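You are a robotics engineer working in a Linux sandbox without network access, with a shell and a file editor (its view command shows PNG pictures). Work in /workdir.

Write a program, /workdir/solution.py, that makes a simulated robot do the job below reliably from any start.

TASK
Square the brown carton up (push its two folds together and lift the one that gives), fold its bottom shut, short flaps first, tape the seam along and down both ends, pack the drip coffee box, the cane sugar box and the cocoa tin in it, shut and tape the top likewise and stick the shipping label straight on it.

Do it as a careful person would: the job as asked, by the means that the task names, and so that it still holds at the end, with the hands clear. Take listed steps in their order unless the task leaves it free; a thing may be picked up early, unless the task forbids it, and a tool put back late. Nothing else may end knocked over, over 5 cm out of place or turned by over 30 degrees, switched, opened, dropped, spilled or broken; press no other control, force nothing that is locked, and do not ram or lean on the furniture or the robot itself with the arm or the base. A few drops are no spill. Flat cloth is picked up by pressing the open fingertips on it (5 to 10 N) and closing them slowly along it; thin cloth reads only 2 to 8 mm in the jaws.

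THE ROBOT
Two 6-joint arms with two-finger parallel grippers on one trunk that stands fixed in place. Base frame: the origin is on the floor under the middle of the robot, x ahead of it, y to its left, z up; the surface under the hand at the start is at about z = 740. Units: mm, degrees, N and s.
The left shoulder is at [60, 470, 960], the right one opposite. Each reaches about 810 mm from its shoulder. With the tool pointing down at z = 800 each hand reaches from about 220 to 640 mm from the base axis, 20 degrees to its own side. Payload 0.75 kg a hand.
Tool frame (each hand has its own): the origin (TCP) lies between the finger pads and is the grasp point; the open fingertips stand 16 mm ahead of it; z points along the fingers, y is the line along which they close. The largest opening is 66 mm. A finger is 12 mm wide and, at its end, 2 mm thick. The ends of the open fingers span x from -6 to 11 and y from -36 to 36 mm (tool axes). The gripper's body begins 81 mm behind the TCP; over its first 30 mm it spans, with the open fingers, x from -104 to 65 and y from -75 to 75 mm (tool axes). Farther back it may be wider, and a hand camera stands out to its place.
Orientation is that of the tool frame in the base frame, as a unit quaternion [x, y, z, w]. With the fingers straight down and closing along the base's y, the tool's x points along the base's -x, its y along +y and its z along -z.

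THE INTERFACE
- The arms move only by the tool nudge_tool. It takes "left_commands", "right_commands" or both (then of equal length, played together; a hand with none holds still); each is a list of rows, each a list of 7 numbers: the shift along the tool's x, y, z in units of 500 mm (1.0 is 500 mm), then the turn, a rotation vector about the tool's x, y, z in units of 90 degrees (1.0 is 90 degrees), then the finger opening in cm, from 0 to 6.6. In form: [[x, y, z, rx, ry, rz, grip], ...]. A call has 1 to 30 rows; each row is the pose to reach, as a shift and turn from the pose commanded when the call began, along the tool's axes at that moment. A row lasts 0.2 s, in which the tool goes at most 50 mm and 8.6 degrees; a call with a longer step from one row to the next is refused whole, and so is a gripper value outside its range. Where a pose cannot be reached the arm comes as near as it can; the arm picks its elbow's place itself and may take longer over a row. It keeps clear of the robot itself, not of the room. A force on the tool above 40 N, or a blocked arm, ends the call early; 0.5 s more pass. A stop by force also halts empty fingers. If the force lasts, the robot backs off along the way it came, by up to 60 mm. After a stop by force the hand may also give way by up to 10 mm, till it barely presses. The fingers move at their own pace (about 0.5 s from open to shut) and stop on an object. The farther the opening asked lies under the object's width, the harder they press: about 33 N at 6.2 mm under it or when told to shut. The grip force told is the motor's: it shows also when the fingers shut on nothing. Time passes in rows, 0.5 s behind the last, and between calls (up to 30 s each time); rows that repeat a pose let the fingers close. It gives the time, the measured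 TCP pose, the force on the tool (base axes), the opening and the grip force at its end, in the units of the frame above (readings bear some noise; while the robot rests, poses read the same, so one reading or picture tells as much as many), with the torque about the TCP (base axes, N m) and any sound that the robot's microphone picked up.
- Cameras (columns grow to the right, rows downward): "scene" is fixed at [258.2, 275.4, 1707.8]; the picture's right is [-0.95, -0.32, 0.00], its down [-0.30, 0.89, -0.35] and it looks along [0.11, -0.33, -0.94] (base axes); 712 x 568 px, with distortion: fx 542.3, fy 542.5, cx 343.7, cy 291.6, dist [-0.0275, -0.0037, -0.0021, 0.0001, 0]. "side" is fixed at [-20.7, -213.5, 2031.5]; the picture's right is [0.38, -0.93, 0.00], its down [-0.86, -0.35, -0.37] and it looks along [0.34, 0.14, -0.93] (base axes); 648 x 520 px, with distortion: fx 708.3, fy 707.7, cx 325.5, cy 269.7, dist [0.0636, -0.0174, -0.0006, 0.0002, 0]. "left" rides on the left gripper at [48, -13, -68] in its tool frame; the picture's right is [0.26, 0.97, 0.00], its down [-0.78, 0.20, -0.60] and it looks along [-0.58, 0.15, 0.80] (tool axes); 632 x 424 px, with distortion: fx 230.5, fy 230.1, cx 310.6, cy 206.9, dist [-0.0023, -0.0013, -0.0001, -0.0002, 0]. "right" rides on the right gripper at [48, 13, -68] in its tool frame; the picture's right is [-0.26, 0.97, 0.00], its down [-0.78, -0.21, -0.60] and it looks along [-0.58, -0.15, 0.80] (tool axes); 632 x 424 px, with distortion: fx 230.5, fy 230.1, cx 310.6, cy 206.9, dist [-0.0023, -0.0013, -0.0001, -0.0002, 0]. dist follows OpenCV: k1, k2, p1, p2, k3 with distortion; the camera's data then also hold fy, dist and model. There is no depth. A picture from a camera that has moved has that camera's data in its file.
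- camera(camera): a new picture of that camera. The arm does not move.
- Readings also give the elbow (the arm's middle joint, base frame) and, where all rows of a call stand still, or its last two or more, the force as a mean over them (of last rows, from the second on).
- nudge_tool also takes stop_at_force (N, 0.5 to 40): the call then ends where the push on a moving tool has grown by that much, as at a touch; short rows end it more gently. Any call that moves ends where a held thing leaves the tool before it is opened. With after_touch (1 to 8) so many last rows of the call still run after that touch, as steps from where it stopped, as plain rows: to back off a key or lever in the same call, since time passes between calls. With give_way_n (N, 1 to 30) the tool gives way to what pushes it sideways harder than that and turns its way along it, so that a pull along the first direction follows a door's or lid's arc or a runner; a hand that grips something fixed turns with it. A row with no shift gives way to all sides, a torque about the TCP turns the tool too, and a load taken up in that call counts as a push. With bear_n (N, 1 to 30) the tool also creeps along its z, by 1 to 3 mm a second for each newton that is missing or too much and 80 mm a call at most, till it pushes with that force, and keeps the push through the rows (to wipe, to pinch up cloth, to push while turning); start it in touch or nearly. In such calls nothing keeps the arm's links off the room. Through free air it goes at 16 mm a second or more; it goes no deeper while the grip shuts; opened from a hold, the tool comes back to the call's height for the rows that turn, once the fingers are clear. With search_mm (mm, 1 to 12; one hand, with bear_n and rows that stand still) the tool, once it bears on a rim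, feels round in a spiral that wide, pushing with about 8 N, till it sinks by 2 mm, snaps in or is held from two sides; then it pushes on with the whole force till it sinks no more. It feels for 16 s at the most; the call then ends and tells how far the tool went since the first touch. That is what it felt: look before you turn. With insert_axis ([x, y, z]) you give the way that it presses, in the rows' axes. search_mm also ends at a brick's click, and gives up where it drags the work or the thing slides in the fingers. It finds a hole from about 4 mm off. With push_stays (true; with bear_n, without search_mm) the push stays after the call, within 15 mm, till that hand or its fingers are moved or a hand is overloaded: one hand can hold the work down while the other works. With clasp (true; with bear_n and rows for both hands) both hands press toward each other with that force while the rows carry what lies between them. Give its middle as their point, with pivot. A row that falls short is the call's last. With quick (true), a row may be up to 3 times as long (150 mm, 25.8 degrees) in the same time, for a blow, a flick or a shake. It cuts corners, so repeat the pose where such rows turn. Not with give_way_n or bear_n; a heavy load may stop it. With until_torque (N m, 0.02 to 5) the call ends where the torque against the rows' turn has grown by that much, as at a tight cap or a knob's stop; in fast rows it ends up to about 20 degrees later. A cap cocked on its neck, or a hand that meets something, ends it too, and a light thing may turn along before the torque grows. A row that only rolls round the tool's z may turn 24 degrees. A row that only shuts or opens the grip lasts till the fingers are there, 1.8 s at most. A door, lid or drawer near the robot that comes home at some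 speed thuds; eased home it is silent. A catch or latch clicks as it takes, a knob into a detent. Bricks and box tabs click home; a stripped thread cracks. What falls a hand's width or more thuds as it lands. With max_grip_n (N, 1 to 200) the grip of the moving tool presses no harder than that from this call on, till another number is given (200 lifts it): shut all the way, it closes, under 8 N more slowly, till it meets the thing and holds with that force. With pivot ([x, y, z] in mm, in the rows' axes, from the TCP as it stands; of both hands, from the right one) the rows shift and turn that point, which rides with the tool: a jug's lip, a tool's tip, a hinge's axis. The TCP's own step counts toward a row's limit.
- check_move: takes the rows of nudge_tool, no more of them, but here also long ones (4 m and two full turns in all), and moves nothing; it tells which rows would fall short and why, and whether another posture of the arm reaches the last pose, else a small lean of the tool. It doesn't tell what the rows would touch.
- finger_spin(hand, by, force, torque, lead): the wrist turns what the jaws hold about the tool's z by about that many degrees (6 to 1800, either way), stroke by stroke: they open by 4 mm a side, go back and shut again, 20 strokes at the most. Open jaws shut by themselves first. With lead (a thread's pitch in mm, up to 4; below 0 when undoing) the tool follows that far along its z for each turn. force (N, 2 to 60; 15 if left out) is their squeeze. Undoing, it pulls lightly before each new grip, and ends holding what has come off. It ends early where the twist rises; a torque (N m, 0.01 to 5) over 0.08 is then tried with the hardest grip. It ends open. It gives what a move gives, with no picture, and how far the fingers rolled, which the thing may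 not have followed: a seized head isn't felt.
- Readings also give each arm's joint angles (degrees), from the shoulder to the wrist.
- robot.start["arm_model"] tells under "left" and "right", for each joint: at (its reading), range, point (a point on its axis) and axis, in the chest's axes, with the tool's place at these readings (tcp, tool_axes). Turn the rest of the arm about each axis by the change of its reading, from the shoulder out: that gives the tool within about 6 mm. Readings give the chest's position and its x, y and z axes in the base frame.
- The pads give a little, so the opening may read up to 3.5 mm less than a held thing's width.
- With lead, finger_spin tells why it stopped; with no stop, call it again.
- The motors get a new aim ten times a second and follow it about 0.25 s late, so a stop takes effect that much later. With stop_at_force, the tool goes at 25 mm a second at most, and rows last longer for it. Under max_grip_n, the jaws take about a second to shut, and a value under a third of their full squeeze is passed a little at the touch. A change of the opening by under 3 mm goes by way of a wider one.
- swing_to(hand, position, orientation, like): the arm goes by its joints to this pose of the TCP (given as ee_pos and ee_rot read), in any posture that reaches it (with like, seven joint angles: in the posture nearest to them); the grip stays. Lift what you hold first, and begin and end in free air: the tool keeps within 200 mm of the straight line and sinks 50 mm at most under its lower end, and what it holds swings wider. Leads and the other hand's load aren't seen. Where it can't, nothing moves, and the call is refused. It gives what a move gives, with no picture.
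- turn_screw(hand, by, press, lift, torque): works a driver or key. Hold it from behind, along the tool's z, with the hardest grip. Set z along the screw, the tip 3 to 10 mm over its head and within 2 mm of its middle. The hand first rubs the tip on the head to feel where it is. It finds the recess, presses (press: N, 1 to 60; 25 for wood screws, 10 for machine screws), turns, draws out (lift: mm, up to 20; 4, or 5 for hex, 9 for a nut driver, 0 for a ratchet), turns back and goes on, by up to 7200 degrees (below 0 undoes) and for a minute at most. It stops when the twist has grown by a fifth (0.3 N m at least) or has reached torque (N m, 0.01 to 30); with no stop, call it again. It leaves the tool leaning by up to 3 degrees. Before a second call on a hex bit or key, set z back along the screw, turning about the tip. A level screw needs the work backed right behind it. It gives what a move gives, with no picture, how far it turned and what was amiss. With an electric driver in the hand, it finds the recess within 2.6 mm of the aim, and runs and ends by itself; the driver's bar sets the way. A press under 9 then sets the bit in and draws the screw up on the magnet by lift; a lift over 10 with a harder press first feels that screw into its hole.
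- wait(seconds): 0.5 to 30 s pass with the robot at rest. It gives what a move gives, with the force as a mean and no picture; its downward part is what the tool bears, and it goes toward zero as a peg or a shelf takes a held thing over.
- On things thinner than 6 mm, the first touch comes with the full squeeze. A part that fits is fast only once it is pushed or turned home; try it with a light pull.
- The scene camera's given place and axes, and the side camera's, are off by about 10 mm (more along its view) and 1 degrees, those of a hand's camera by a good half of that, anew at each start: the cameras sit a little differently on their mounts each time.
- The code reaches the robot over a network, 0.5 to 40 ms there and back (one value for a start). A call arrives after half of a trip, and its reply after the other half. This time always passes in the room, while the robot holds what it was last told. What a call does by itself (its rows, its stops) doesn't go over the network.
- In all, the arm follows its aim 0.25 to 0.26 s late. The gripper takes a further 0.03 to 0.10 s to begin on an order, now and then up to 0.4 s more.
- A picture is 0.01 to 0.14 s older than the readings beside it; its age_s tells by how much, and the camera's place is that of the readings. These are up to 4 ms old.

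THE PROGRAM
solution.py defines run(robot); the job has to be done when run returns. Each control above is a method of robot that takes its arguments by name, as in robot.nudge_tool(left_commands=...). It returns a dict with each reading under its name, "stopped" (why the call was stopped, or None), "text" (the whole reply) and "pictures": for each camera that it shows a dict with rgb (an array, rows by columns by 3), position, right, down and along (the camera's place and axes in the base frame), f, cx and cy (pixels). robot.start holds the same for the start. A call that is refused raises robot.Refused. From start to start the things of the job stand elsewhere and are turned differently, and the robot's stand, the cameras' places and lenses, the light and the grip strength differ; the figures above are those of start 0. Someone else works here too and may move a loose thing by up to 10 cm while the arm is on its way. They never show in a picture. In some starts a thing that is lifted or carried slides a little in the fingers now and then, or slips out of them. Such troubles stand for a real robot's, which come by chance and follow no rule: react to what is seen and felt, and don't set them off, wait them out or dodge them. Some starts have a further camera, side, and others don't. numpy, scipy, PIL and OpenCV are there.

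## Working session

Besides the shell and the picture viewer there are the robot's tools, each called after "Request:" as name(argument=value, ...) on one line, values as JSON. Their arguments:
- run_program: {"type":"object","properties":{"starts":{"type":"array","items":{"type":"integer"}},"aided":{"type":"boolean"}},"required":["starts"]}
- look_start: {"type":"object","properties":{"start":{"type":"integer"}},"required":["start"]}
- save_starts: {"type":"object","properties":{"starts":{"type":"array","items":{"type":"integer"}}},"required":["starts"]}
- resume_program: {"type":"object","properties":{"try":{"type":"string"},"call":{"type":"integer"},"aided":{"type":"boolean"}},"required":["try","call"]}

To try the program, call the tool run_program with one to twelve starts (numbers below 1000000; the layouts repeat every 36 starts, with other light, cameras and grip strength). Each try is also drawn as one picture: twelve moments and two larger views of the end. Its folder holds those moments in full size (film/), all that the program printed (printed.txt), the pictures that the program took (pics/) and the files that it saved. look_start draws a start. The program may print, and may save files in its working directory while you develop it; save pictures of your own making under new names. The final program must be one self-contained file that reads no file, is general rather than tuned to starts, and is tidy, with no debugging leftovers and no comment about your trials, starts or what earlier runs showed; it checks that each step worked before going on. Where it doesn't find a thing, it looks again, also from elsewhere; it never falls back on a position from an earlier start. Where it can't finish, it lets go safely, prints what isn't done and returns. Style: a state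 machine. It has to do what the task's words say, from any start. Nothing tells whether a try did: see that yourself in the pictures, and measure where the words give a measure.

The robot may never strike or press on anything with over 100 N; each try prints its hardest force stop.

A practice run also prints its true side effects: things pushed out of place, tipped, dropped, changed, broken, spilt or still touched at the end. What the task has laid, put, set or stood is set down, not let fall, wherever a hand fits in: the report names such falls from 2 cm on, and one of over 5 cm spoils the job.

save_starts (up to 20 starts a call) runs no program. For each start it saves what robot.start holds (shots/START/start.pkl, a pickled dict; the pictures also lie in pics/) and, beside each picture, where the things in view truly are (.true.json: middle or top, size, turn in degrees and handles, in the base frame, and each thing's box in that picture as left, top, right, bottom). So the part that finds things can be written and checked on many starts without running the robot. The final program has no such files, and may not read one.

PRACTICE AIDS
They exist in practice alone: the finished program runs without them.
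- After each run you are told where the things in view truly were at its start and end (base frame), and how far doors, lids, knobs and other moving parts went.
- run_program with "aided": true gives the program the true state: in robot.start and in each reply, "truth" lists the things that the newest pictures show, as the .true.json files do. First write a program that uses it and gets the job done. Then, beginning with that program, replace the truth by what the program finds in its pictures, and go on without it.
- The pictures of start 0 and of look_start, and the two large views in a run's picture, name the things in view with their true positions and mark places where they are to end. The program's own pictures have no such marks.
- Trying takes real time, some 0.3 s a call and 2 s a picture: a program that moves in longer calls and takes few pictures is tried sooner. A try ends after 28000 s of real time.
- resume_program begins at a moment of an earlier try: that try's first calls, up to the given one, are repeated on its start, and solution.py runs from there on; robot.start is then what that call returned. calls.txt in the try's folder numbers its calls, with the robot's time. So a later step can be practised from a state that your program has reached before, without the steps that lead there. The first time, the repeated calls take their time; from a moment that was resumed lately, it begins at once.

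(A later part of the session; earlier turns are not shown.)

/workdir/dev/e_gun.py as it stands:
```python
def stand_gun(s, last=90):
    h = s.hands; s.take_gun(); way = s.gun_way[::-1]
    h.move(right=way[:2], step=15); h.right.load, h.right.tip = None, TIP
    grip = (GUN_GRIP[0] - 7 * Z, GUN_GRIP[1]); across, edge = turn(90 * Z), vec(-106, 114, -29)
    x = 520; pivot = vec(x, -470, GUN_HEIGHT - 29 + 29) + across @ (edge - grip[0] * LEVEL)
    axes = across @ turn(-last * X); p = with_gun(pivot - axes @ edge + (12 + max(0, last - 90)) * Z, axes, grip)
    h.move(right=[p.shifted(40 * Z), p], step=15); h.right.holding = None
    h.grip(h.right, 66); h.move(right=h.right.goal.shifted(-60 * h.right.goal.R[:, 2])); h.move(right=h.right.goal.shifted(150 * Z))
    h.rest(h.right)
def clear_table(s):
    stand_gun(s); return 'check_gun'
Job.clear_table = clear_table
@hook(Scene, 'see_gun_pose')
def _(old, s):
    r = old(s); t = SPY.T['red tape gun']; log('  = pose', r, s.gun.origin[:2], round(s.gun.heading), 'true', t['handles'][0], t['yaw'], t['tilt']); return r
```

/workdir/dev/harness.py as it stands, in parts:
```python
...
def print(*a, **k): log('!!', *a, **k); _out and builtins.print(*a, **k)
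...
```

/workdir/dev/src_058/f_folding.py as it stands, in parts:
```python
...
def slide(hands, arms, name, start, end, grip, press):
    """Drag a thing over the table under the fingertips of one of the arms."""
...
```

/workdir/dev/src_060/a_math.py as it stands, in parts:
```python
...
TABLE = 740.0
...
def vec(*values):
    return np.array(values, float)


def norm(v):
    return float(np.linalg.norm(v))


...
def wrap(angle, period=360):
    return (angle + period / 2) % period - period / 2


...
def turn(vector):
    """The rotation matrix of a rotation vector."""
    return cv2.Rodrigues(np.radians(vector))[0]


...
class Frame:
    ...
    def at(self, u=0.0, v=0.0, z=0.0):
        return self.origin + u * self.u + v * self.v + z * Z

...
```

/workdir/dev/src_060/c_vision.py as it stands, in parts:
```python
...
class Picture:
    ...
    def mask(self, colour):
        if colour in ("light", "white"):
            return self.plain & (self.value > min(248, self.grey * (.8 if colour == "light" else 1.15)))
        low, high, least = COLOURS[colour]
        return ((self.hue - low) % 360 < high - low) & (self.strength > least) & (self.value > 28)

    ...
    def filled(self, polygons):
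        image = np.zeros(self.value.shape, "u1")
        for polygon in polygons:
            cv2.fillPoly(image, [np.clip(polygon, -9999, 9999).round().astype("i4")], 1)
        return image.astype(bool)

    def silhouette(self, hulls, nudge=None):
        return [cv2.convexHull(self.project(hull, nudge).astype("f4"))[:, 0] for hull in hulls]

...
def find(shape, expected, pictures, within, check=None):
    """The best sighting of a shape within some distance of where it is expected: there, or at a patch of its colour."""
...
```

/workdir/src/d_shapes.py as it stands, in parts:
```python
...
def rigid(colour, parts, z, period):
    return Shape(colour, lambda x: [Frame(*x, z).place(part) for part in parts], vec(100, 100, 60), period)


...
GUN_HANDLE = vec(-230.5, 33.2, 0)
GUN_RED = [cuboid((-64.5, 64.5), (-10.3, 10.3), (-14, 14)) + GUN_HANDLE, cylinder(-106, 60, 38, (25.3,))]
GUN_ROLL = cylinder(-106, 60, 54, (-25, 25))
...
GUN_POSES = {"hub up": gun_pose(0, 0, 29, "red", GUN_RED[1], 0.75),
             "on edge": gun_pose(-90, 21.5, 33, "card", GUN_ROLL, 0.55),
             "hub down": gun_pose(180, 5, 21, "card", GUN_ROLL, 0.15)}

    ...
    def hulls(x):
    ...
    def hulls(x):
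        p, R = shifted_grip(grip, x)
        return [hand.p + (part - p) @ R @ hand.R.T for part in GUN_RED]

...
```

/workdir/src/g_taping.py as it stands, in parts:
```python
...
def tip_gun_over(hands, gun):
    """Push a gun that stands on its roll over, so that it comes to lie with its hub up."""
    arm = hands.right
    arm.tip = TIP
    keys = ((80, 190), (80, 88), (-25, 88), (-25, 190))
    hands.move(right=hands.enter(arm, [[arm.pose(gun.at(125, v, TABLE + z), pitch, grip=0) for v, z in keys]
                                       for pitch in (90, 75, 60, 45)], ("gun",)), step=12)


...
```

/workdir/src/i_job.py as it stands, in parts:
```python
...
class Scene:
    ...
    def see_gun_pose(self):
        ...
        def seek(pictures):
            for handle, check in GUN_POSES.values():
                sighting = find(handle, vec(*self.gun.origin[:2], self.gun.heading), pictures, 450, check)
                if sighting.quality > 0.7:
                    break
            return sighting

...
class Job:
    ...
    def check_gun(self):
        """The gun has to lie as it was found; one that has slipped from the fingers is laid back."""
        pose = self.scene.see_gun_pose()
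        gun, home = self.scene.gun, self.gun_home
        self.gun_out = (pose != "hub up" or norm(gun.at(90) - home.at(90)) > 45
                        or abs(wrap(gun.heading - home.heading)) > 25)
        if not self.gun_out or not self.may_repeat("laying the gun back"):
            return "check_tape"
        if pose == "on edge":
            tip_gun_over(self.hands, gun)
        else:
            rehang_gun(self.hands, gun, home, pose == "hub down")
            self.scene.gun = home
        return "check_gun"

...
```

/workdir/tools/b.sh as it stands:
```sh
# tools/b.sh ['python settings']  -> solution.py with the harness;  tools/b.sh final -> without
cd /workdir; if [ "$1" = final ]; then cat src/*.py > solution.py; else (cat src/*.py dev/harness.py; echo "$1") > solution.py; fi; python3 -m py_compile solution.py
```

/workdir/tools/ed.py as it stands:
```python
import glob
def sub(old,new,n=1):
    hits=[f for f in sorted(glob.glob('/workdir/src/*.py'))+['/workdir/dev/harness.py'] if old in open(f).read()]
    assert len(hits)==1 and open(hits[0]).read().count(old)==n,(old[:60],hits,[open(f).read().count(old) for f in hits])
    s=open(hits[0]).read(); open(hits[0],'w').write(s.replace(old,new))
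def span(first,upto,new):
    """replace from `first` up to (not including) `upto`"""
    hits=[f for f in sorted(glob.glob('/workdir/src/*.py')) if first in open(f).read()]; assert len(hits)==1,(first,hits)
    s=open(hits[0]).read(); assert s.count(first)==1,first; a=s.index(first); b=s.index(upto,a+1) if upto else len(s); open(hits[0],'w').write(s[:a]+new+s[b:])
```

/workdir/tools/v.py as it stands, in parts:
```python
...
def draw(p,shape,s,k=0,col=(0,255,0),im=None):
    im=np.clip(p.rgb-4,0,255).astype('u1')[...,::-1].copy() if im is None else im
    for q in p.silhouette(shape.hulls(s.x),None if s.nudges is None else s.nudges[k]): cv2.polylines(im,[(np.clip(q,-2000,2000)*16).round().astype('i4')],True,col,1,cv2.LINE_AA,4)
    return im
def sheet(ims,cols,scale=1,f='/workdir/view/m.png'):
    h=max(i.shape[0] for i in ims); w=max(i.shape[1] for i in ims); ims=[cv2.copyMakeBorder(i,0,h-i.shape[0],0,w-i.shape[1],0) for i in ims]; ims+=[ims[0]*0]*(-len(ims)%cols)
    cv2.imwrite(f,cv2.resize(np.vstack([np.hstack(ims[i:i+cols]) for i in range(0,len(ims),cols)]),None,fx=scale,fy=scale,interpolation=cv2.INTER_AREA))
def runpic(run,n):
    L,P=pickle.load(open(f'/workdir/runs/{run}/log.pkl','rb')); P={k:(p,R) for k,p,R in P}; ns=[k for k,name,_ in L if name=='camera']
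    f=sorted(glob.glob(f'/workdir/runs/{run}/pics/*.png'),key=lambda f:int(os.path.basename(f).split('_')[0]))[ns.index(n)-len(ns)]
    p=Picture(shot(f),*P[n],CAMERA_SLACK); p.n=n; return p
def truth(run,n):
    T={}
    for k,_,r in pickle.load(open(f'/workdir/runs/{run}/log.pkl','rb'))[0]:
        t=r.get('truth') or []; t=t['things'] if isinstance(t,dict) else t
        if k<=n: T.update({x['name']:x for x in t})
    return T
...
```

Request:
run_program(starts=[20,21,23,26], aided=true)

```text
start 20: the program ran to its end; ended at 182 s after 117 calls; force stops 0; side effects: none; picture: runs/067_start20/film.png
truly, at the start (base frame, mm): brown carton middle [501.0, -223.0, 742.0], turned -74.0 degrees; drip coffee box middle [345.0, -44.0, 761.0], turned -131.0 degrees; brown carton inside top [458.0, -235.0, 818.0], turned -74.0 degrees; cane sugar box middle [410.0, 250.0, 755.0], turned 124.0 degrees; cocoa tin middle [525.0, 32.0, 760.0], turned 34.0 degrees; shipping label middle [583.0, 190.0, 815.0], turned -118.0 degrees; brown carton left bottom flap middle [411.0, -217.0, 748.0], turned to 0.0 degrees (shut 90.0, open 0.0); label feeder middle [612.0, 175.0, 777.0], turned -118.0 degrees; brown carton front bottom flap middle [416.0, -247.0, 742.0], turned to 0.0 degrees (shut 90.0, open 0.0); brown carton left wall middle [493.0, -194.0, 748.0], turned to 2.0 degrees (shut 90.0, open 0.0); brown carton back bottom flap middle [456.0, -391.0, 751.0], turned to 0.0 degrees (shut 90.0, open 0.0); brown carton left top flap middle [575.0, -171.0, 748.0], turned to 0.0 degrees (shut 90.0, open 0.0); brown carton front top flap middle [587.0, -199.0, 742.0], turned to 0.0 degrees (shut 90.0, open 0.0); brown carton right bottom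 flap middle [468.0, -419.0, 744.0], turned to -0.0 degrees (shut 90.0, open 0.0); brown carton back wall middle [542.0, -367.0, 751.0], turned to 178.0 degrees (shut 90.0, open 0.0)
truly, at the end (base frame, mm): brown carton middle [472.0, -23.0, 742.0], turned -85.0 degrees; drip coffee box middle [298.0, -1.0, 761.0], turned -108.0 degrees; brown carton inside top [427.0, -27.0, 818.0], turned -85.0 degrees; cane sugar box middle [410.0, 250.0, 755.0], turned 124.0 degrees; cocoa tin middle [523.0, 110.0, 760.0], turned 30.0 degrees; shipping label middle [583.0, 190.0, 815.0], turned -118.0 degrees
truly, parts that move: brown carton left bottom flap turns from 90 (shut) to 0 (open) degrees: 0 at the start, 0 to 0 on the way, 0 at the end; brown carton front bottom flap turns from 90 (shut) to 0 (open) degrees: 0 at the start, 0 to 0 on the way, 0 at the end; brown carton left wall turns from 90 (shut) to 0 (open) degrees: 2 at the start, 2 to 2 on the way, 2 at the end; brown carton back bottom flap turns from 90 (shut) to 0 (open) degrees: 0 at the start, 0 to 0 on the way, 0 at the end; brown carton left top flap turns from 90 (shut) to 0 (open) degrees: 0 at the start, 0 to 0 on the way, 0 at the end; brown carton front top flap turns from 90 (shut) to 0 (open) degrees: 0 at the start, 0 to 0 on the way, 0 at the end; brown carton right bottom flap turns from 90 (shut) to 0 (open) degrees: -0 at the start, -0 to -0 on the way, 0 at the end; brown carton back wall turns from 90 (shut) to 0 (open) degrees: 178 at the start, 178 to 178 on the way, 178 at the end
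Not done: putting the tape gun back

start 21: the program crashed; ended at 143 s after 94 calls; force stops 0; side effects: none; picture: runs/067_start21/film.png
truly, at the start (base frame, mm): brown carton middle [391.0, -134.0, 742.0], turned -76.0 degrees; drip coffee box middle [390.0, 65.0, 761.0], turned -169.0 degrees; brown carton inside top [348.0, -145.0, 818.0], turned -76.0 degrees; cane sugar box middle [319.0, 227.0, 755.0], turned 66.0 degrees; cocoa tin middle [460.0, 199.0, 760.0], turned 177.0 degrees; shipping label middle [569.0, 246.0, 815.0], turned -103.0 degrees; brown carton left bottom flap middle [301.0, -126.0, 748.0], turned to 0.0 degrees (shut 90.0, open 0.0); brown carton left wall middle [384.0, -105.0, 748.0], turned to 2.0 degrees (shut 90.0, open 0.0); label feeder middle [601.0, 239.0, 777.0], turned -103.0 degrees; brown carton front bottom flap middle [305.0, -156.0, 742.0], turned to 0.0 degrees (shut 90.0, open 0.0); brown carton left top flap middle [466.0, -84.0, 748.0], turned to 0.0 degrees (shut 90.0, open 0.0); brown carton front top flap middle [477.0, -112.0, 742.0], turned to 0.0 degrees (shut 90.0, open 0.0); brown carton back bottom flap middle [343.0, -301.0, 751.0], turned to 0.0 degrees (shut 90.0, open 0.0); brown carton back wall middle [429.0, -279.0, 751.0], turned to 178.0 degrees (shut 90.0, open 0.0); brown carton right bottom flap middle [354.0, -330.0, 744.0], turned to -0.0 degrees (shut 90.0, open 0.0); brown carton right wall middle [436.0, -309.0, 744.0], turned to 2.0 degrees (shut 90.0, open 0.0)
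truly, at the end (base frame, mm): brown carton middle [344.0, -75.0, 742.0], turned -77.0 degrees; drip coffee box middle [388.0, 70.0, 761.0], turned -168.0 degrees; brown carton inside top [300.0, -86.0, 818.0], turned -77.0 degrees; cane sugar box middle [319.0, 227.0, 755.0], turned 66.0 degrees; cocoa tin middle [460.0, 199.0, 760.0], turned 177.0 degrees; shipping label middle [569.0, 246.0, 815.0], turned -103.0 degrees
truly, parts that move: brown carton left bottom flap turns from 90 (shut) to 0 (open) degrees: 0 at the start, 0 to 0 on the way, 0 at the end; brown carton left wall turns from 90 (shut) to 0 (open) degrees: 2 at the start, 2 to 2 on the way, 2 at the end; brown carton front bottom flap turns from 90 (shut) to 0 (open) degrees: 0 at the start, 0 to 0.4 on the way, 0.4 at the end; brown carton left top flap turns from 90 (shut) to 0 (open) degrees: 0 at the start, 0 to 0 on the way, 0 at the end; brown carton front top flap turns from 90 (shut) to 0 (open) degrees: 0 at the start, 0 to 0.1 on the way, 0.1 at the end; brown carton back bottom flap turns from 90 (shut) to 0 (open) degrees: 0 at the start, 0 to 0 on the way, 0 at the end; brown carton back wall turns from 90 (shut) to 0 (open) degrees: 178 at the start, 178 to 178 on the way, 178 at the end; brown carton right bottom flap turns from 90 (shut) to 0 (open) degrees: -0 at the start, -0 to 0.1 on the way, 0.1 at the end
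Traceback (most recent call last):
  File "solution.py", line 2482, in run
    try: job.run()
         ~~~~~~~^^
  File "solution.py", line 1853, in run
    if undone := self.todo + ["putting the tape gun back"] * self.gun_out:
                             ~~~~~~~~~~~~~~~~~~~~~~~~~~~~~~^~~~~~~~~~~~~~
TypeError: can't multiply sequence by non-int of type 'numpy.bool'

start 23: the program ran to its end; ended at 221 s after 146 calls; force stops 0; side effects: none; picture: runs/067_start23/film.png
truly, at the start (base frame, mm): brown carton middle [474.0, -93.0, 742.0], turned -88.0 degrees; drip coffee box middle [320.0, 110.0, 761.0], turned -61.0 degrees; brown carton inside top [429.0, -95.0, 818.0], turned -88.0 degrees; cane sugar box middle [426.0, 206.0, 755.0], turned 107.0 degrees; cocoa tin middle [571.0, 60.0, 760.0], turned -90.0 degrees; shipping label middle [596.0, 209.0, 815.0], turned -63.0 degrees; filter bell middle [433.0, 770.0, 822.0], turned -90.0 degrees; spent cartridge middle [433.0, 770.0, 817.0], turned -90.0 degrees; brown carton left bottom flap middle [388.0, -66.0, 748.0], turned to 0.0 degrees (shut 90.0, open 0.0); brown carton front bottom flap middle [385.0, -96.0, 742.0], turned to 0.0 degrees (shut 90.0, open 0.0); brown carton left wall middle [473.0, -63.0, 748.0], turned to 2.0 degrees (shut 90.0, open 0.0); brown carton back bottom flap middle [391.0, -246.0, 751.0], turned to 0.0 degrees (shut 90.0, open 0.0); brown carton back wall middle [480.0, -242.0, 751.0], turned to 178.0 degrees (shut 90.0, open 0.0); brown carton left top flap middle [557.0, -59.0, 748.0], turned to 0.0 degrees (shut 90.0, open 0.0); brown carton front top flap middle [563.0, -89.0, 742.0], turned to 0.0 degrees (shut 90.0, open 0.0); scrap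 tray middle [423.0, 555.0, 754.0], turned -90.0 degrees
truly, at the end (base frame, mm): brown carton middle [424.0, -40.0, 742.0], turned -77.0 degrees; drip coffee box middle [320.0, 110.0, 761.0], turned -61.0 degrees; brown carton inside top [381.0, -50.0, 819.0], turned -77.0 degrees; cane sugar box middle [426.0, 206.0, 755.0], turned 107.0 degrees; cocoa tin middle [570.0, 68.0, 760.0], turned -95.0 degrees; shipping label middle [596.0, 209.0, 815.0], turned -63.0 degrees
truly, parts that move: brown carton left bottom flap turns from 90 (shut) to 0 (open) degrees: 0 at the start, 0 to 0 on the way, 0 at the end; brown carton front bottom flap turns from 90 (shut) to 0 (open) degrees: 0 at the start, 0 to 0.1 on the way, 0.1 at the end; brown carton left wall turns from 90 (shut) to 0 (open) degrees: 2 at the start, 2 to 2 on the way, 2 at the end; brown carton back bottom flap turns from 90 (shut) to 0 (open) degrees: 0 at the start, 0 to 0.5 on the way, 0.5 at the end; brown carton back wall turns from 90 (shut) to 0 (open) degrees: 178 at the start, 178 to 178 on the way, 178 at the end; brown carton left top flap turns from 90 (shut) to 0 (open) degrees: 0 at the start, 0 to 0 on the way, 0 at the end; brown carton front top flap turns from 90 (shut) to 0 (open) degrees: 0 at the start, 0 to 0 on the way, 0 at the end; brown carton back top flap turns from 90 (shut) to 0 (open) degrees: 0 at the start, 0 to 0 on the way, 0 at the end
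check_gun: the gun's handle is not in the fingers
Not done: putting the tape gun back

start 26: the program ran to its end; ended at 193 s after 122 calls; force stops 0; side effects: none; picture: runs/067_start26/film.png
truly, at the start (base frame, mm): brown carton middle [396.0, -138.0, 742.0], turned -103.0 degrees; drip coffee box middle [306.0, 79.0, 761.0], turned -83.0 degrees; brown carton inside top [353.0, -128.0, 818.0], turned -103.0 degrees; cane sugar box middle [337.0, 245.0, 755.0], turned 47.0 degrees; cocoa tin middle [520.0, 18.0, 760.0], turned 157.0 degrees; shipping label middle [473.0, 199.0, 815.0], turned -87.0 degrees; brown carton left bottom flap middle [321.0, -89.0, 748.0], turned to 0.0 degrees (shut 90.0, open 0.0); brown carton front bottom flap middle [310.0, -118.0, 742.0], turned to 0.0 degrees (shut 90.0, open 0.0); brown carton left wall middle [403.0, -108.0, 748.0], turned to 2.0 degrees (shut 90.0, open 0.0); label feeder middle [506.0, 200.0, 777.0], turned -87.0 degrees; brown carton left top flap middle [486.0, -128.0, 748.0], turned to 0.0 degrees (shut 90.0, open 0.0); brown carton back bottom flap middle [276.0, -264.0, 751.0], turned to 0.0 degrees (shut 90.0, open 0.0); brown carton back wall middle [362.0, -284.0, 751.0], turned to 178.0 degrees (shut 90.0, open 0.0); brown carton front top flap middle [483.0, -158.0, 742.0], turned to 0.0 degrees (shut 90.0, open 0.0); brown carton right bottom flap middle [273.0, -294.0, 744.0], turned to -0.0 degrees (shut 90.0, open 0.0); brown carton back top flap middle [449.0, -304.0, 751.0], turned to 0.0 degrees (shut 90.0, open 0.0)
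truly, at the end (base frame, mm): brown carton middle [363.0, -79.0, 742.0], turned -97.0 degrees; drip coffee box middle [307.0, 88.0, 761.0], turned -87.0 degrees; brown carton inside top [319.0, -73.0, 818.0], turned -97.0 degrees; cane sugar box middle [337.0, 245.0, 755.0], turned 47.0 degrees; cocoa tin middle [523.0, 29.0, 760.0], turned 141.0 degrees; shipping label middle [473.0, 199.0, 815.0], turned -87.0 degrees
truly, parts that move: brown carton left bottom flap turns from 90 (shut) to 0 (open) degrees: 0 at the start, 0 to 0 on the way, 0 at the end; brown carton front bottom flap turns from 90 (shut) to 0 (open) degrees: 0 at the start, 0 to 0.2 on the way, 0.2 at the end; brown carton left wall turns from 90 (shut) to 0 (open) degrees: 2 at the start, 2 to 2 on the way, 2 at the end; brown carton left top flap turns from 90 (shut) to 0 (open) degrees: 0 at the start, 0 to 0 on the way, -0 at the end; brown carton back bottom flap turns from 90 (shut) to 0 (open) degrees: 0 at the start, 0 to 0.1 on the way, 0.1 at the end; brown carton back wall turns from 90 (shut) to 0 (open) degrees: 178 at the start, 178 to 178 on the way, 178 at the end; brown carton front top flap turns from 90 (shut) to 0 (open) degrees: 0 at the start, 0 to 0.1 on the way, 0.1 at the end; brown carton right bottom flap turns from 90 (shut) to 0 (open) degrees: -0 at the start, -0 to -0 on the way, 0 at the end
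Not done: putting the tape gun back
```

```bash
cd /workdir; for s in 20 21 23 26; do echo "== $s"; awk '/# .* check_gun/{f=1} f' runs/067_start$s/out.txt | grep -v '   m' | cut -c1-140 | head -40; done
```

```text
== 20
# 77 check_gun t=104 real=166
  find [80] red q 0.00 [ 460.5 -607.6   20. ] 0.5s
  find [80] red q 0.85 [ 369.8 -537.    69.5] 0.5s
  = pose on edge [ 369.8 -537. ] 69 true [363.0, -546.0, 772.0] 70.0 90
  enter 80 right room 14 option [0] [ 16  -8 121   0  67   0]
# 83 check_gun t=116 real=181
  find [87] red q 0.00 [ 369.8 -537.    69.5] 0.5s
  find [87] red q 0.86 [ 389.9 -546.5   52.5] 0.4s
  = pose on edge [ 389.9 -546.5] 52 true [384.0, -556.0, 772.0] 54.0 90
  enter 87 right room 14 option [0] [ 12   3 109   0  68   0]
# 90 check_gun t=130 real=198
  find [94] red q 0.00 [ 389.9 -546.5   52.5] 0.4s
  find [94] red q 0.89 [ 405.7 -562.6   36.1] 0.0s
  = pose on edge [ 405.7 -562.6] 36 true [399.0, -570.0, 772.0] 37.0 90
  enter 94 right room 14 option [0] [ 7 12 96  0 72  0]
# 97 check_gun t=145 real=217
  find [101] red q 0.00 [ 405.7 -562.6   36.1] 0.4s
  find [101] red q 0.90 [ 415.5 -578.6   20.3] 0.0s
  = pose on edge [ 415.5 -578.6] 20 true [409.0, -585.0, 772.0] 21.0 90
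  enter 101 right room 14 option [0] [ 1 20 85  0 75  0]
# 104 check_gun t=159 real=237
  find [108] red q 0.00 [ 415.5 -578.6   20.3] 0.5s
  find [108] red q 0.89 [ 419.4 -595.6    6.2] 0.0s
  = pose on edge [ 419.4 -595.6] 6 true [412.0, -601.0, 772.0] 6.0 90
  enter 108 right room 14 option [0] [-4 26 75  0 79  0]
# 111 check_gun t=174 real=256
  find [115] red q 0.00 [ 419.4 -595.6    6.2] 0.5s
  find [115] red q 0.79 [ 420.  -614.7   -9.8] 0.5s
  = pose on edge [ 420.  -614.7] -10 true [412.0, -619.0, 772.0] -10.0 90
# 115 check_tape t=178 real=265
!! Not done: putting the tape gun back
# 117 end t=182 real=269
== 21
# 76 check_gun t=105 real=163
  find [79] red q 0.93 [ 481.4 -563.9   67.6] 0.1s
  = pose hub up [ 481.4 -563.9] 68 true [481.0, -573.0, 769.0] 69.0 0
  enter 79 right room 8 option [0] [-18  25 100   0  56 -85]
# 88 check_gun t=136 real=208
  find [92] red q 0.98 [ 350.7 -485.5   -4.7] 0.1s
  = pose hub up [ 350.7 -485.5] -5 true [345.0, -488.0, 769.0] -4.0 0
# 92 check_tape t=140 real=215
Traceback (most recent call last):
  File "solution.py", line 2482, in run
    try: job.run()
         ~~~~~~~^^
  File "solution.py", line 1853, in run
    if undone := self.todo + ["putting the tape gun back"] * self.gun_out:
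                             ~~~~~~~~~~~~~~~~~~~~~~~~~~~~~~^~~~~~~~~~~~~~
TypeError: can't multiply sequence by non-int of type 'numpy.bool'

# 94 end t=143 real=218
== 23
# 76 check_gun t=100 real=159
  find [79] red q 0.00 [ 418.4 -581.3   28.5] 0.6s
  find [79] red q 0.63 [ 464.7 -541.1   98.3] 0.6s
  find [79] red q 0.69 [ 473.5 -537.8   87.6] 0.6s
  find [83] red q 0.16 [ 434.1 -403.7  -91.5] 0.6s
  find [83] red q 0.88 [ 466.1 -548.2  101.7] 0.6s
  = pose on edge [ 466.1 -548.2] 102 true [453.0, -556.0, 772.0] 102.0 90
  enter 83 right room 14 option [0] [  5  -5 119   0  67   0]
# 87 check_gun t=120 real=187
  find [91] red q 0.00 [ 466.1 -548.2  101.7] 0.4s
  find [91] red q 0.43 [ 490.5 -437.1   94.7] 0.5s
  find [91] red q 0.66 [ 504.3 -539.9   71.7] 0.3s
  find [95] red q 0.30 [ 504.8 -391.2  251.6] 0.6s
  find [95] red q 0.00 [ 466.1 -548.2  101.7] 0.5s
  find [95] red q 0.67 [ 506.2 -543.8   71.1] 0.4s
  find [99] red q 0.00 [ 466.1 -548.2  101.7] 0.6s
  find [99] red q 0.56 [ 499.5 -534.2   72.9] 0.4s
  find [99] red q 0.61 [ 508.  -537.2   64.4] 0.3s
  find [103] red q 0.00 [ 466.1 -548.2  101.7] 0.5s
  find [103] red q 0.75 [ 492.9 -541.1   87. ] 0.3s
  = pose on edge [ 492.9 -541.1] 87 true [480.0, -551.0, 772.0] 87.0 90
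  enter 103 right room 14 option [0] [  9   5 106   0  69   0]
# 106 check_gun t=152 real=235
  find [110] red q 0.00 [ 492.9 -541.1   87. ] 0.5s
  find [110] red q 0.00 [ 492.9 -541.1   87. ] 0.5s
  find [110] red q 0.78 [ 526.4 -542.9   58. ] 0.4s
  find [114] red q 0.61 [ 565.3 -396.6  241.3] 0.6s
  find [114] red q 0.00 [ 492.9 -541.1   87. ] 0.5s
  find [114] red q 0.64 [ 526.9 -545.4   60.1] 0.4s
  = pose hub down [ 526.4 -542.9] 58 true [503.0, -552.0, 772.0] 72.0 90
  enter 114 right room 14 option [0] [-14  30  92   0  58 108]
!! check_gun: the gun's handle is not in the fingers
# 123 check_gun t=181 real=277
  find [126] red q 0.00 [ 526.4 -542.9   58. ] 0.5s
  find [126] red q 0.80 [ 516.2 -541.5   70.1] 0.4s
  find [130] red q 0.00 [ 526.4 -542.9   58. ] 0.5s
  find [130] red q 0.22 [ 484.3 -426.3    2.7] 0.6s
  find [130] red q 0.63 [ 525.1 -544.9   58.9] 0.5s
  = pose on edge [ 516.2 -541.5] 70 true [501.0, -551.0, 772.0] 71.0 90
  enter 130 right room 14 option [0] [10 17 89  0 74  0]
== 26
# 82 check_gun t=114 real=183
  find [85] red q 0.00 [ 358.8 -513.9    9.4] 0.6s
  find [85] red q 0.93 [ 382.6 -541.4   75.4] 0.0s
  = pose on edge [ 382.6 -541.4] 75 true [380.0, -549.0, 772.0] 77.0 90
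  enter 85 right room 14 option [0] [ 14  -9 122   0  66   0]
# 88 check_gun t=126 real=198
  find [92] red q 0.00 [ 382.6 -541.4   75.4] 0.4s
  find [92] red q 0.83 [ 404.4 -549.5   59.6] 0.4s
  = pose on edge [ 404.4 -549.5] 60 true [400.0, -555.0, 772.0] 61.0 90
  enter 92 right room 14 option [0] [ 11   2 110   0  68   0]
# 95 check_gun t=140 real=218
  find [99] red q 0.00 [ 404.4 -549.5   59.6] 0.5s
  find [99] red q 0.91 [ 420.9 -564.1   44.1] 0.0s
  = pose on edge [ 420.9 -564.1] 44 true [416.0, -569.0, 772.0] 46.0 90
  enter 99 right room 14 option [0] [ 7 11 97  0 71  0]
# 102 check_gun t=155 real=237
  find [106] red q 0.00 [ 420.9 -564.1   44.1] 0.5s
  find [106] red q 0.91 [ 435.7 -578.8   29. ] 0.0s
  = pose on edge [ 435.7 -578.8] 29 true [430.0, -582.0, 772.0] 30.0 90
  enter 106 right room 14 option [0] [ 3 20 84  0 76  0]
# 109 check_gun t=169 real=256
  find [113] red q 0.00 [ 435.7 -578.8   29. ] 0.5s
  find [113] red q 0.91 [ 443.9 -594.6   14.4] 0.0s
  = pose on edge [ 443.9 -594.6] 14 true [438.0, -597.0, 772.0] 15.0 90
  enter 113 right room 14 option [0] [-2 28 72  0 80  0]
# 116 check_gun t=184 real=277
  find [120] red q 0.00 [ 443.9 -594.6   14.4] 0.6s
  find [120] red q 0.90 [ 448.  -608.4    2.2] 0.0s
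  = pose on edge [ 448.  -608.4] 2 true [441.0, -609.0, 772.0] 3.0 90
# 120 check_tape t=189 real=285
!! Not done: putting the tape gun back
# 122 end t=193 real=289
```

```bash
cd /workdir; cat > dev/t_gunc.py <<'E'
exec(open('/workdir/tools/v.py').read())
def gun_part(colour,part,roll,incline,height):
    return rigid(colour,[(part-GUN_HANDLE)@(turn(-incline*Y)@turn(roll*X)).T],TABLE+height,360)
def share(shape,x,picture):
    polygons=picture.silhouette(shape.hulls(x))
    return (picture.filled(polygons)&picture.mask(shape.colour)).sum()/max(cv2.contourArea(polygons[0]),1)
W={'E':((-90,21.5,33),'card',GUN_ROLL,.12),'B':((180,5,21),'card',GUN_ROLL,.12)}
ims=[]
for run,ns in (('065_start13',[69,73,77,81]),('062_start7',[535,538,542,545,548]),('067_start23',[79,83,91,95,99,103,110,114,126,130]),('067_start20',[80,94,115])):
    for n in ns:
        p=runpic(run,n); g=truth(run,n)['red tape gun']; h=g['handles'][0]
        print(n,h,g['yaw'],g['tilt'],end=' | '); im=None
        for k,(pose,col,part,least) in W.items():
            t=gun_part(col,part,*pose); sh=gun_part('red',GUN_RED[0],*pose)
            s=find(sh,vec(430,-540,0),[p],400,lambda x,p:share(t,x,p)>least)
            print(k,'%.2f %.2f'%(s.quality,share(t,s.x,p)),s.x.round(),end=' ') if s.quality>.3 else None
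            if k=='E': im=draw(p,t,s,im=draw(p,sh,s))
        print()
        if run=='067_start23': ims.append(im)
sheet(ims[:6],3,.75)
E
python3 dev/t_gunc.py
```

```text
69 [320.0, -543.0, 761.0] 22.0 176 | E 0.60 0.12 [ 309. -544.   23.] B 0.92 0.22 [ 315. -546.   22.] 
73 [320.0, -543.0, 761.0] 22.0 176 | E 0.74 0.13 [ 501. -545. -166.] B 0.80 0.21 [ 556. -528. -164.] 
77 [320.0, -543.0, 761.0] 22.0 176 | E 0.92 0.23 [ 315. -535.   39.] B 0.98 0.41 [ 323. -542.   22.] 
81 [320.0, -543.0, 761.0] 22.0 176 | B 0.99 0.13 [ 308. -547.   21.] 
535 [300.0, -451.0, 1369.0] -178.0 46 | E 0.84 0.15 [ 558. -440.   49.] B 0.93 0.30 [ 563. -441.   43.] 
538 [300.0, -451.0, 1369.0] -178.0 46 | E 0.67 0.21 [ 583. -424.   42.] B 0.99 0.25 [ 556. -448.   43.] 
542 [300.0, -451.0, 1369.0] -178.0 46 | B 0.93 0.28 [ 559. -438.   43.] 
545 [300.0, -451.0, 1369.0] -178.0 46 | E 0.90 0.15 [ 547. -447.   47.] B 0.95 0.29 [ 557. -444.   44.] 
548 [300.0, -451.0, 1369.0] -178.0 46 | E 0.67 0.23 [ 585. -422.   41.] B 0.81 0.24 [ 582. -424.   43.] 
79 [453.0, -556.0, 772.0] 102.0 90 | E 0.66 0.70 [ 465. -541.   99.] B 0.69 0.67 [ 474. -538.   88.] 
83 [453.0, -556.0, 772.0] 102.0 90 | E 0.88 0.57 [ 466. -548.  102.] B 0.70 0.46 [ 478. -542.   84.] 
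91 [480.0, -551.0, 772.0] 87.0 90 | E 0.71 0.47 [ 495. -541.   85.] B 0.66 0.27 [ 504. -540.   72.] 
95 [480.0, -551.0, 772.0] 87.0 90 | E 0.80 0.53 [ 494. -544.   86.] B 0.67 0.42 [ 506. -544.   71.] 
99 [480.0, -551.0, 772.0] 87.0 90 | E 0.69 0.61 [ 493. -537.   84.] B 0.62 0.74 [ 508. -537.   65.] 
103 [480.0, -551.0, 772.0] 87.0 90 | E 0.75 0.80 [ 493. -541.   87.] B 0.66 0.64 [ 492. -537.   84.] 
110 [503.0, -552.0, 772.0] 72.0 90 | E 0.84 0.40 [ 518. -543.   71.] B 0.78 0.33 [ 526. -543.   58.] 
114 [503.0, -552.0, 772.0] 72.0 90 | E 0.88 0.49 [ 518. -546.   72.] B 0.64 0.45 [ 527. -545.   60.] 
126 [501.0, -551.0, 772.0] 71.0 90 | E 0.80 0.58 [ 516. -541.   70.] B 0.73 0.45 [ 523. -541.   59.] 
130 [501.0, -551.0, 772.0] 71.0 90 | E 0.89 0.52 [ 515. -545.   71.] B 0.80 0.13 [ 580. -371. -117.] 
80 [363.0, -546.0, 772.0] 70.0 90 | E 0.85 0.72 [ 370. -537.   69.] B 0.75 0.63 [ 372. -535.   64.] 
94 [399.0, -570.0, 772.0] 37.0 90 | E 0.89 0.72 [ 406. -563.   36.] B 0.77 0.73 [ 508. -481.   24.] 
115 [412.0, -619.0, 772.0] -10.0 90 | E 0.78 0.72 [ 420. -615.  -10.] B 0.67 0.72 [ 611. -641.  -17.] 
```

View /workdir/view/m.png

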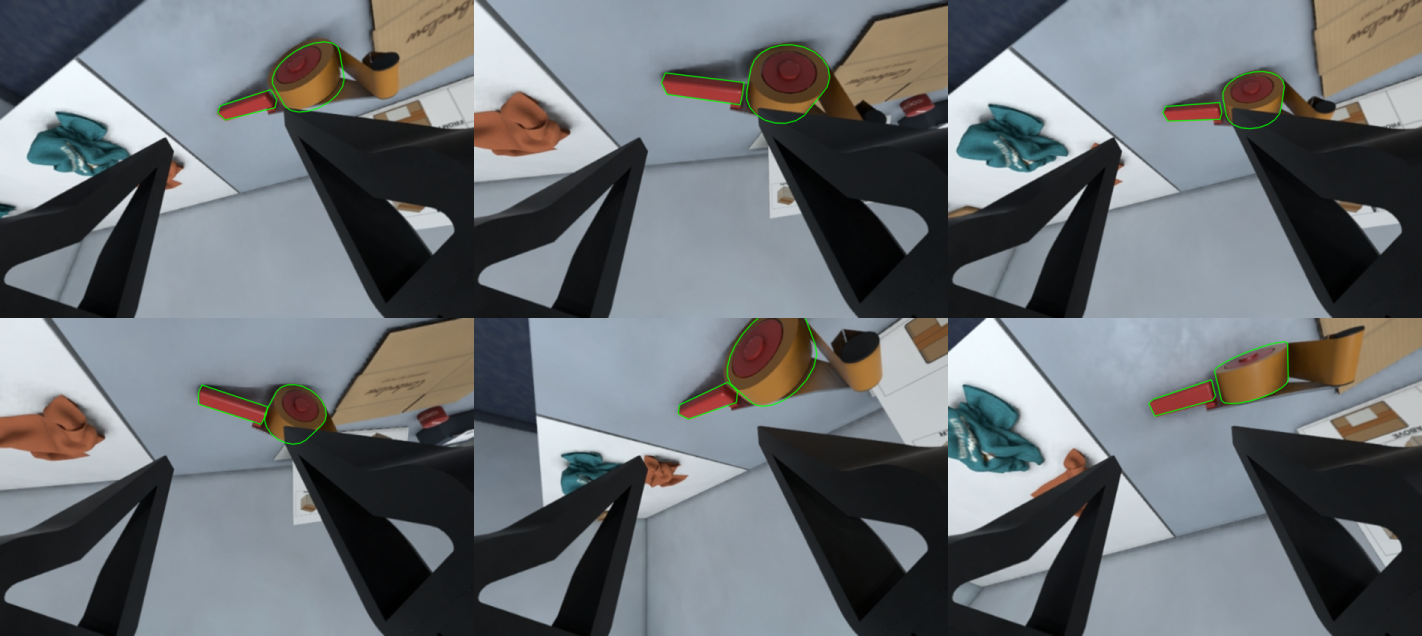

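```bash
cd /workdir; cat > /tmp/e.py <<'E'
exec(open('/workdir/tools/ed.py').read())
sub('GUN_ROLL, 0.55)','GUN_ROLL, 0.33)')
sub('GUN_ROLL, 0.15)','GUN_ROLL, 0.12)')
sub('''                if sighting.quality > 0.7:
                    break
            return''','''                if sighting.quality > 0.65:
                    break
            return''')
sub('''    """Push a gun that stands on its roll over, so that it comes to lie with its hub up."""''','''    """Push a gun that stands on its roll over, so that it comes to lie with its hub up. The fingers rise as they
    push, or it would only slide."""''')
sub('((80, 190), (80, 88), (-25, 88), (-25, 190))','((70, 190), (70, 60), (45, 60), (10, 95), (-15, 108), (-50, 116), (-50, 190))')
sub('''        self.gun_out = (pose != "hub up" or norm(gun.at(90) - home.at(90)) > 45
                        or abs(wrap(gun.heading - home.heading)) > 25)
''','''        self.gun_out = bool(pose != "hub up" or norm(gun.at(90) - home.at(90)) > 45
                            or abs(wrap(gun.heading - home.heading)) > 25)
''')
E
python3 /tmp/e.py; sed -i 's/^def clear_table(s):/def square(s):/; s/^Job.clear_table = clear_table/Job.square = square/' dev/e_gun.py;  tools/b.sh "$(cat dev/e_gun.py)
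STOP=('check_tape',)"
```

```text
(no output)
```

Request:
run_program(starts=[20,23,26], aided=true)

```text
start 20: the program ran to its end; ended at 252 s after 157 calls; force stops 0; side effects: none; picture: runs/068_start20/film.png
truly, at the start (base frame, mm): brown carton middle [501.0, -223.0, 742.0], turned -74.0 degrees; drip coffee box middle [345.0, -44.0, 761.0], turned -131.0 degrees; brown carton inside top [458.0, -235.0, 818.0], turned -74.0 degrees; cane sugar box middle [410.0, 250.0, 755.0], turned 124.0 degrees; cocoa tin middle [525.0, 32.0, 760.0], turned 34.0 degrees; shipping label middle [583.0, 190.0, 815.0], turned -118.0 degrees; brown carton left bottom flap middle [411.0, -217.0, 748.0], turned to 0.0 degrees (shut 90.0, open 0.0); label feeder middle [612.0, 175.0, 777.0], turned -118.0 degrees; brown carton front bottom flap middle [416.0, -247.0, 742.0], turned to 0.0 degrees (shut 90.0, open 0.0); brown carton left wall middle [493.0, -194.0, 748.0], turned to 2.0 degrees (shut 90.0, open 0.0); brown carton back bottom flap middle [456.0, -391.0, 751.0], turned to 0.0 degrees (shut 90.0, open 0.0); brown carton left top flap middle [575.0, -171.0, 748.0], turned to 0.0 degrees (shut 90.0, open 0.0); brown carton front top flap middle [587.0, -199.0, 742.0], turned to 0.0 degrees (shut 90.0, open 0.0); brown carton right bottom flap middle [468.0, -419.0, 744.0], turned to -0.0 degrees (shut 90.0, open 0.0); brown carton back wall middle [542.0, -367.0, 751.0], turned to 178.0 degrees (shut 90.0, open 0.0)
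truly, at the end (base frame, mm): brown carton middle [368.0, -44.0, 742.0], turned -87.0 degrees; drip coffee box middle [477.0, 343.0, 761.0], turned -13.0 degrees; brown carton inside top [324.0, -47.0, 818.0], turned -87.0 degrees; cane sugar box middle [340.0, 343.0, 755.0], turned -179.0 degrees; cocoa tin middle [312.0, 261.0, 760.0], turned 79.0 degrees; shipping label middle [583.0, 190.0, 815.0], turned -118.0 degrees
truly, parts that move: brown carton left bottom flap turns from 90 (shut) to 0 (open) degrees: 0 at the start, 0 to 0 on the way, 0 at the end; brown carton front bottom flap turns from 90 (shut) to 0 (open) degrees: 0 at the start, 0 to 0.5 on the way, 0.5 at the end; brown carton left wall turns from 90 (shut) to 0 (open) degrees: 2 at the start, 2 to 2 on the way, 2 at the end; brown carton back bottom flap turns from 90 (shut) to 0 (open) degrees: 0 at the start, 0 to 0 on the way, 0 at the end; brown carton left top flap turns from 90 (shut) to 0 (open) degrees: 0 at the start, 0 to 0.1 on the way, 0.1 at the end; brown carton front top flap turns from 90 (shut) to 0 (open) degrees: 0 at the start, 0 to 0.1 on the way, 0 at the end; brown carton right bottom flap turns from 90 (shut) to 0 (open) degrees: -0 at the start, -0 to -0 on the way, 0 at the end; brown carton back wall turns from 90 (shut) to 0 (open) degrees: 178 at the start, 178 to 178 on the way, 178 at the end

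start 23: the program ran to its end; ended at 298 s after 174 calls; force stops 0; side effects: none; picture: runs/068_start23/film.png
truly, at the start (base frame, mm): brown carton middle [474.0, -93.0, 742.0], turned -88.0 degrees; drip coffee box middle [320.0, 110.0, 761.0], turned -61.0 degrees; brown carton inside top [429.0, -95.0, 818.0], turned -88.0 degrees; cane sugar box middle [426.0, 206.0, 755.0], turned 107.0 degrees; cocoa tin middle [571.0, 60.0, 760.0], turned -90.0 degrees; shipping label middle [596.0, 209.0, 815.0], turned -63.0 degrees; filter bell middle [433.0, 770.0, 822.0], turned -90.0 degrees; spent cartridge middle [433.0, 770.0, 817.0], turned -90.0 degrees; brown carton left bottom flap middle [388.0, -66.0, 748.0], turned to 0.0 degrees (shut 90.0, open 0.0); brown carton front bottom flap middle [385.0, -96.0, 742.0], turned to 0.0 degrees (shut 90.0, open 0.0); brown carton left wall middle [473.0, -63.0, 748.0], turned to 2.0 degrees (shut 90.0, open 0.0); brown carton back bottom flap middle [391.0, -246.0, 751.0], turned to 0.0 degrees (shut 90.0, open 0.0); brown carton back wall middle [480.0, -242.0, 751.0], turned to 178.0 degrees (shut 90.0, open 0.0); brown carton left top flap middle [557.0, -59.0, 748.0], turned to 0.0 degrees (shut 90.0, open 0.0); brown carton front top flap middle [563.0, -89.0, 742.0], turned to 0.0 degrees (shut 90.0, open 0.0); scrap tray middle [423.0, 555.0, 754.0], turned -90.0 degrees
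truly, at the end (base frame, mm): brown carton middle [371.0, -44.0, 742.0], turned -88.0 degrees; drip coffee box middle [339.0, 400.0, 761.0], turned 1.0 degrees; brown carton inside top [326.0, -46.0, 818.0], turned -88.0 degrees; cane sugar box middle [496.0, 397.0, 755.0], turned -180.0 degrees; cocoa tin middle [315.0, 297.0, 760.0], turned -131.0 degrees; shipping label middle [596.0, 209.0, 815.0], turned -63.0 degrees
truly, parts that move: brown carton left bottom flap turns from 90 (shut) to 0 (open) degrees: 0 at the start, 0 to 0 on the way, -0 at the end; brown carton front bottom flap turns from 90 (shut) to 0 (open) degrees: 0 at the start, 0 to 0.4 on the way, 0.4 at the end; brown carton left wall turns from 90 (shut) to 0 (open) degrees: 2 at the start, 2 to 2 on the way, 2 at the end; brown carton back bottom flap turns from 90 (shut) to 0 (open) degrees: 0 at the start, 0 to 0 on the way, 0 at the end; brown carton back wall turns from 90 (shut) to 0 (open) degrees: 178 at the start, 178 to 178 on the way, 178 at the end; brown carton left top flap turns from 90 (shut) to 0 (open) degrees: 0 at the start, 0 to 0.1 on the way, 0.1 at the end; brown carton front top flap turns from 90 (shut) to 0 (open) degrees: 0 at the start, 0 to 0.1 on the way, -0 at the end; brown carton back top flap turns from 90 (shut) to 0 (open) degrees: 0 at the start, -0.2 to 0 on the way, -0.2 at the end

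start 26: the program ran to its end; ended at 277 s after 175 calls; force stops 0; side effects: none; picture: runs/068_start26/film.png
truly, at the start (base frame, mm): brown carton middle [396.0, -138.0, 742.0], turned -103.0 degrees; drip coffee box middle [306.0, 79.0, 761.0], turned -83.0 degrees; brown carton inside top [353.0, -128.0, 818.0], turned -103.0 degrees; cane sugar box middle [337.0, 245.0, 755.0], turned 47.0 degrees; cocoa tin middle [520.0, 18.0, 760.0], turned 157.0 degrees; shipping label middle [473.0, 199.0, 815.0], turned -87.0 degrees; brown carton left bottom flap middle [321.0, -89.0, 748.0], turned to 0.0 degrees (shut 90.0, open 0.0); brown carton front bottom flap middle [310.0, -118.0, 742.0], turned to 0.0 degrees (shut 90.0, open 0.0); brown carton left wall middle [403.0, -108.0, 748.0], turned to 2.0 degrees (shut 90.0, open 0.0); label feeder middle [506.0, 200.0, 777.0], turned -87.0 degrees; brown carton left top flap middle [486.0, -128.0, 748.0], turned to 0.0 degrees (shut 90.0, open 0.0); brown carton back bottom flap middle [276.0, -264.0, 751.0], turned to 0.0 degrees (shut 90.0, open 0.0); brown carton back wall middle [362.0, -284.0, 751.0], turned to 178.0 degrees (shut 90.0, open 0.0); brown carton front top flap middle [483.0, -158.0, 742.0], turned to 0.0 degrees (shut 90.0, open 0.0); brown carton right bottom flap middle [273.0, -294.0, 744.0], turned to -0.0 degrees (shut 90.0, open 0.0); brown carton back top flap middle [449.0, -304.0, 751.0], turned to 0.0 degrees (shut 90.0, open 0.0)
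truly, at the end (base frame, mm): brown carton middle [366.0, -41.0, 742.0], turned -77.0 degrees; drip coffee box middle [474.0, 404.0, 761.0], turned 1.0 degrees; brown carton inside top [323.0, -51.0, 818.0], turned -77.0 degrees; cane sugar box middle [326.0, 403.0, 755.0], turned 2.0 degrees; cocoa tin middle [311.0, 300.0, 760.0], turned 122.0 degrees; shipping label middle [473.0, 199.0, 815.0], turned -87.0 degrees
truly, parts that move: brown carton left bottom flap turns from 90 (shut) to 0 (open) degrees: 0 at the start, 0 to 0 on the way, 0 at the end; brown carton front bottom flap turns from 90 (shut) to 0 (open) degrees: 0 at the start, 0 to 0.2 on the way, 0.2 at the end; brown carton left wall turns from 90 (shut) to 0 (open) degrees: 2 at the start, 2 to 2 on the way, 2 at the end; brown carton left top flap turns from 90 (shut) to 0 (open) degrees: 0 at the start, 0 to 0 on the way, -0 at the end; brown carton back bottom flap turns from 90 (shut) to 0 (open) degrees: 0 at the start, 0 to 0 on the way, 0 at the end; brown carton back wall turns from 90 (shut) to 0 (open) degrees: 178 at the start, 178 to 178 on the way, 178 at the end; brown carton front top flap turns from 90 (shut) to 0 (open) degrees: 0 at the start, 0 to 0.2 on the way, 0.2 at the end; brown carton right bottom flap turns from 90 (shut) to 0 (open) degrees: -0 at the start, -0 to -0 on the way, 0 at the end
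check_gun: the right arm has no room for this
check_gun: the right arm has no room for this
check_gun: the right arm has no room for this
check_gun: the right arm has no room for this
Not done: putting the tape gun back
```

```bash
cd /workdir; for s in 20 23 26; do echo "== $s"; awk '/# .* check_gun/{f=1} f' runs/068_start$s/out.txt | grep -v '   m\|find' | cut -c1-140 | head -24; done
```

```text
== 20
# 133 check_gun t=204 real=320
  = pose on edge [ 391.6 -540.6] 75 true [385.0, -549.0, 772.0] 76.0 90
  enter 136 right room 14 option [0] [ 13  -5 119   0  67   0]
# 139 check_gun t=217 real=335
  = pose hub up [ 473.7 -574.3] 46 true [468.0, -583.0, 769.0] 48.0 0
  enter 143 right room 14 option [0] [-19  22 104   0  54 -65]
# 152 check_gun t=246 real=371
  = pose hub up [ 459.9 -604.5] 19 true [450.0, -611.0, 769.0] 20.0 0
# 156 check_tape t=251 real=376
# 157 end t=252 real=378
== 23
# 126 check_gun t=192 real=295
  = pose on edge [ 407.5 -435.7] 98 true [410.0, -548.0, 772.0] 92.0 90
  enter 129 right room 14 option [0] [ 30  -6 120   0  67   0]
# 132 check_gun t=204 real=311
  = pose on edge [ 418.2 -535. ] 89 true [408.0, -549.0, 772.0] 93.0 90
  enter 136 right room 14 option [0] [ 12  -7 120   0  67   0]
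# 139 check_gun t=220 real=332
  = pose hub down [ 521.3 -549. ] 71 true [501.0, -556.0, 769.0] 66.0 0
  enter 143 right room 14 option [0] [-15  31  90   0  59  94]
# 153 check_gun t=254 real=372
  = pose hub down [ 418.8 -586. ] 30 true [400.0, -592.0, 761.0] 29.0 176
  enter 158 right room 14 option [0] [-24  14 120   0  47 126]
# 168 check_gun t=290 real=416
  = pose hub up [ 418.2 -582.1] 29 true [400.0, -590.0, 769.0] 29.0 0
# 173 check_tape t=296 real=423
# 174 end t=298 real=424
== 26
# 148 check_gun t=234 real=353
  = pose on edge [ 369.2 -531.5] 68 true [367.0, -539.0, 772.0] 70.0 90
  enter 151 right room 14 option [0] [ 15  -6 119   0  67   0]
# 154 check_gun t=247 real=367
  = pose hub up [ 476.3 -582.2] 50 true [472.0, -586.0, 769.0] 51.0 0
  enter 158 right room -11 option [0] [-20  23 103   0  55 -70]
!! check_gun: the right arm has no room for this
# 159 check_gun t=256 real=381
  = pose hub up [ 477.7 -582. ] 50 true [472.0, -586.0, 769.0] 51.0 0
  enter 162 right room -11 option [0] [-20  23 102   0  55 -70]
!! check_gun: the right arm has no room for this
# 163 check_gun t=262 real=389
  = pose hub up [ 477.5 -582. ] 50 true [472.0, -586.0, 769.0] 51.0 0
  enter 166 right room -11 option [0] [-20  23 102   0  55 -70]
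!! check_gun: the right arm has no room for this
# 167 check_gun t=268 real=398
  = pose hub up [ 477.4 -582.1] 50 true [472.0, -586.0, 769.0] 51.0 0
  enter 170 right room -11 option [0] [-20  23 102   0  55 -70]
!! check_gun: the right arm has no room for this
# 171 check_gun t=274 real=406
  = pose hub up [ 477.5 -582.2] 50 true [472.0, -586.0, 769.0] 51.0 0
# 174 check_tape t=276 real=410
!! Not done: putting the tape gun back
# 175 end t=277 real=411
```

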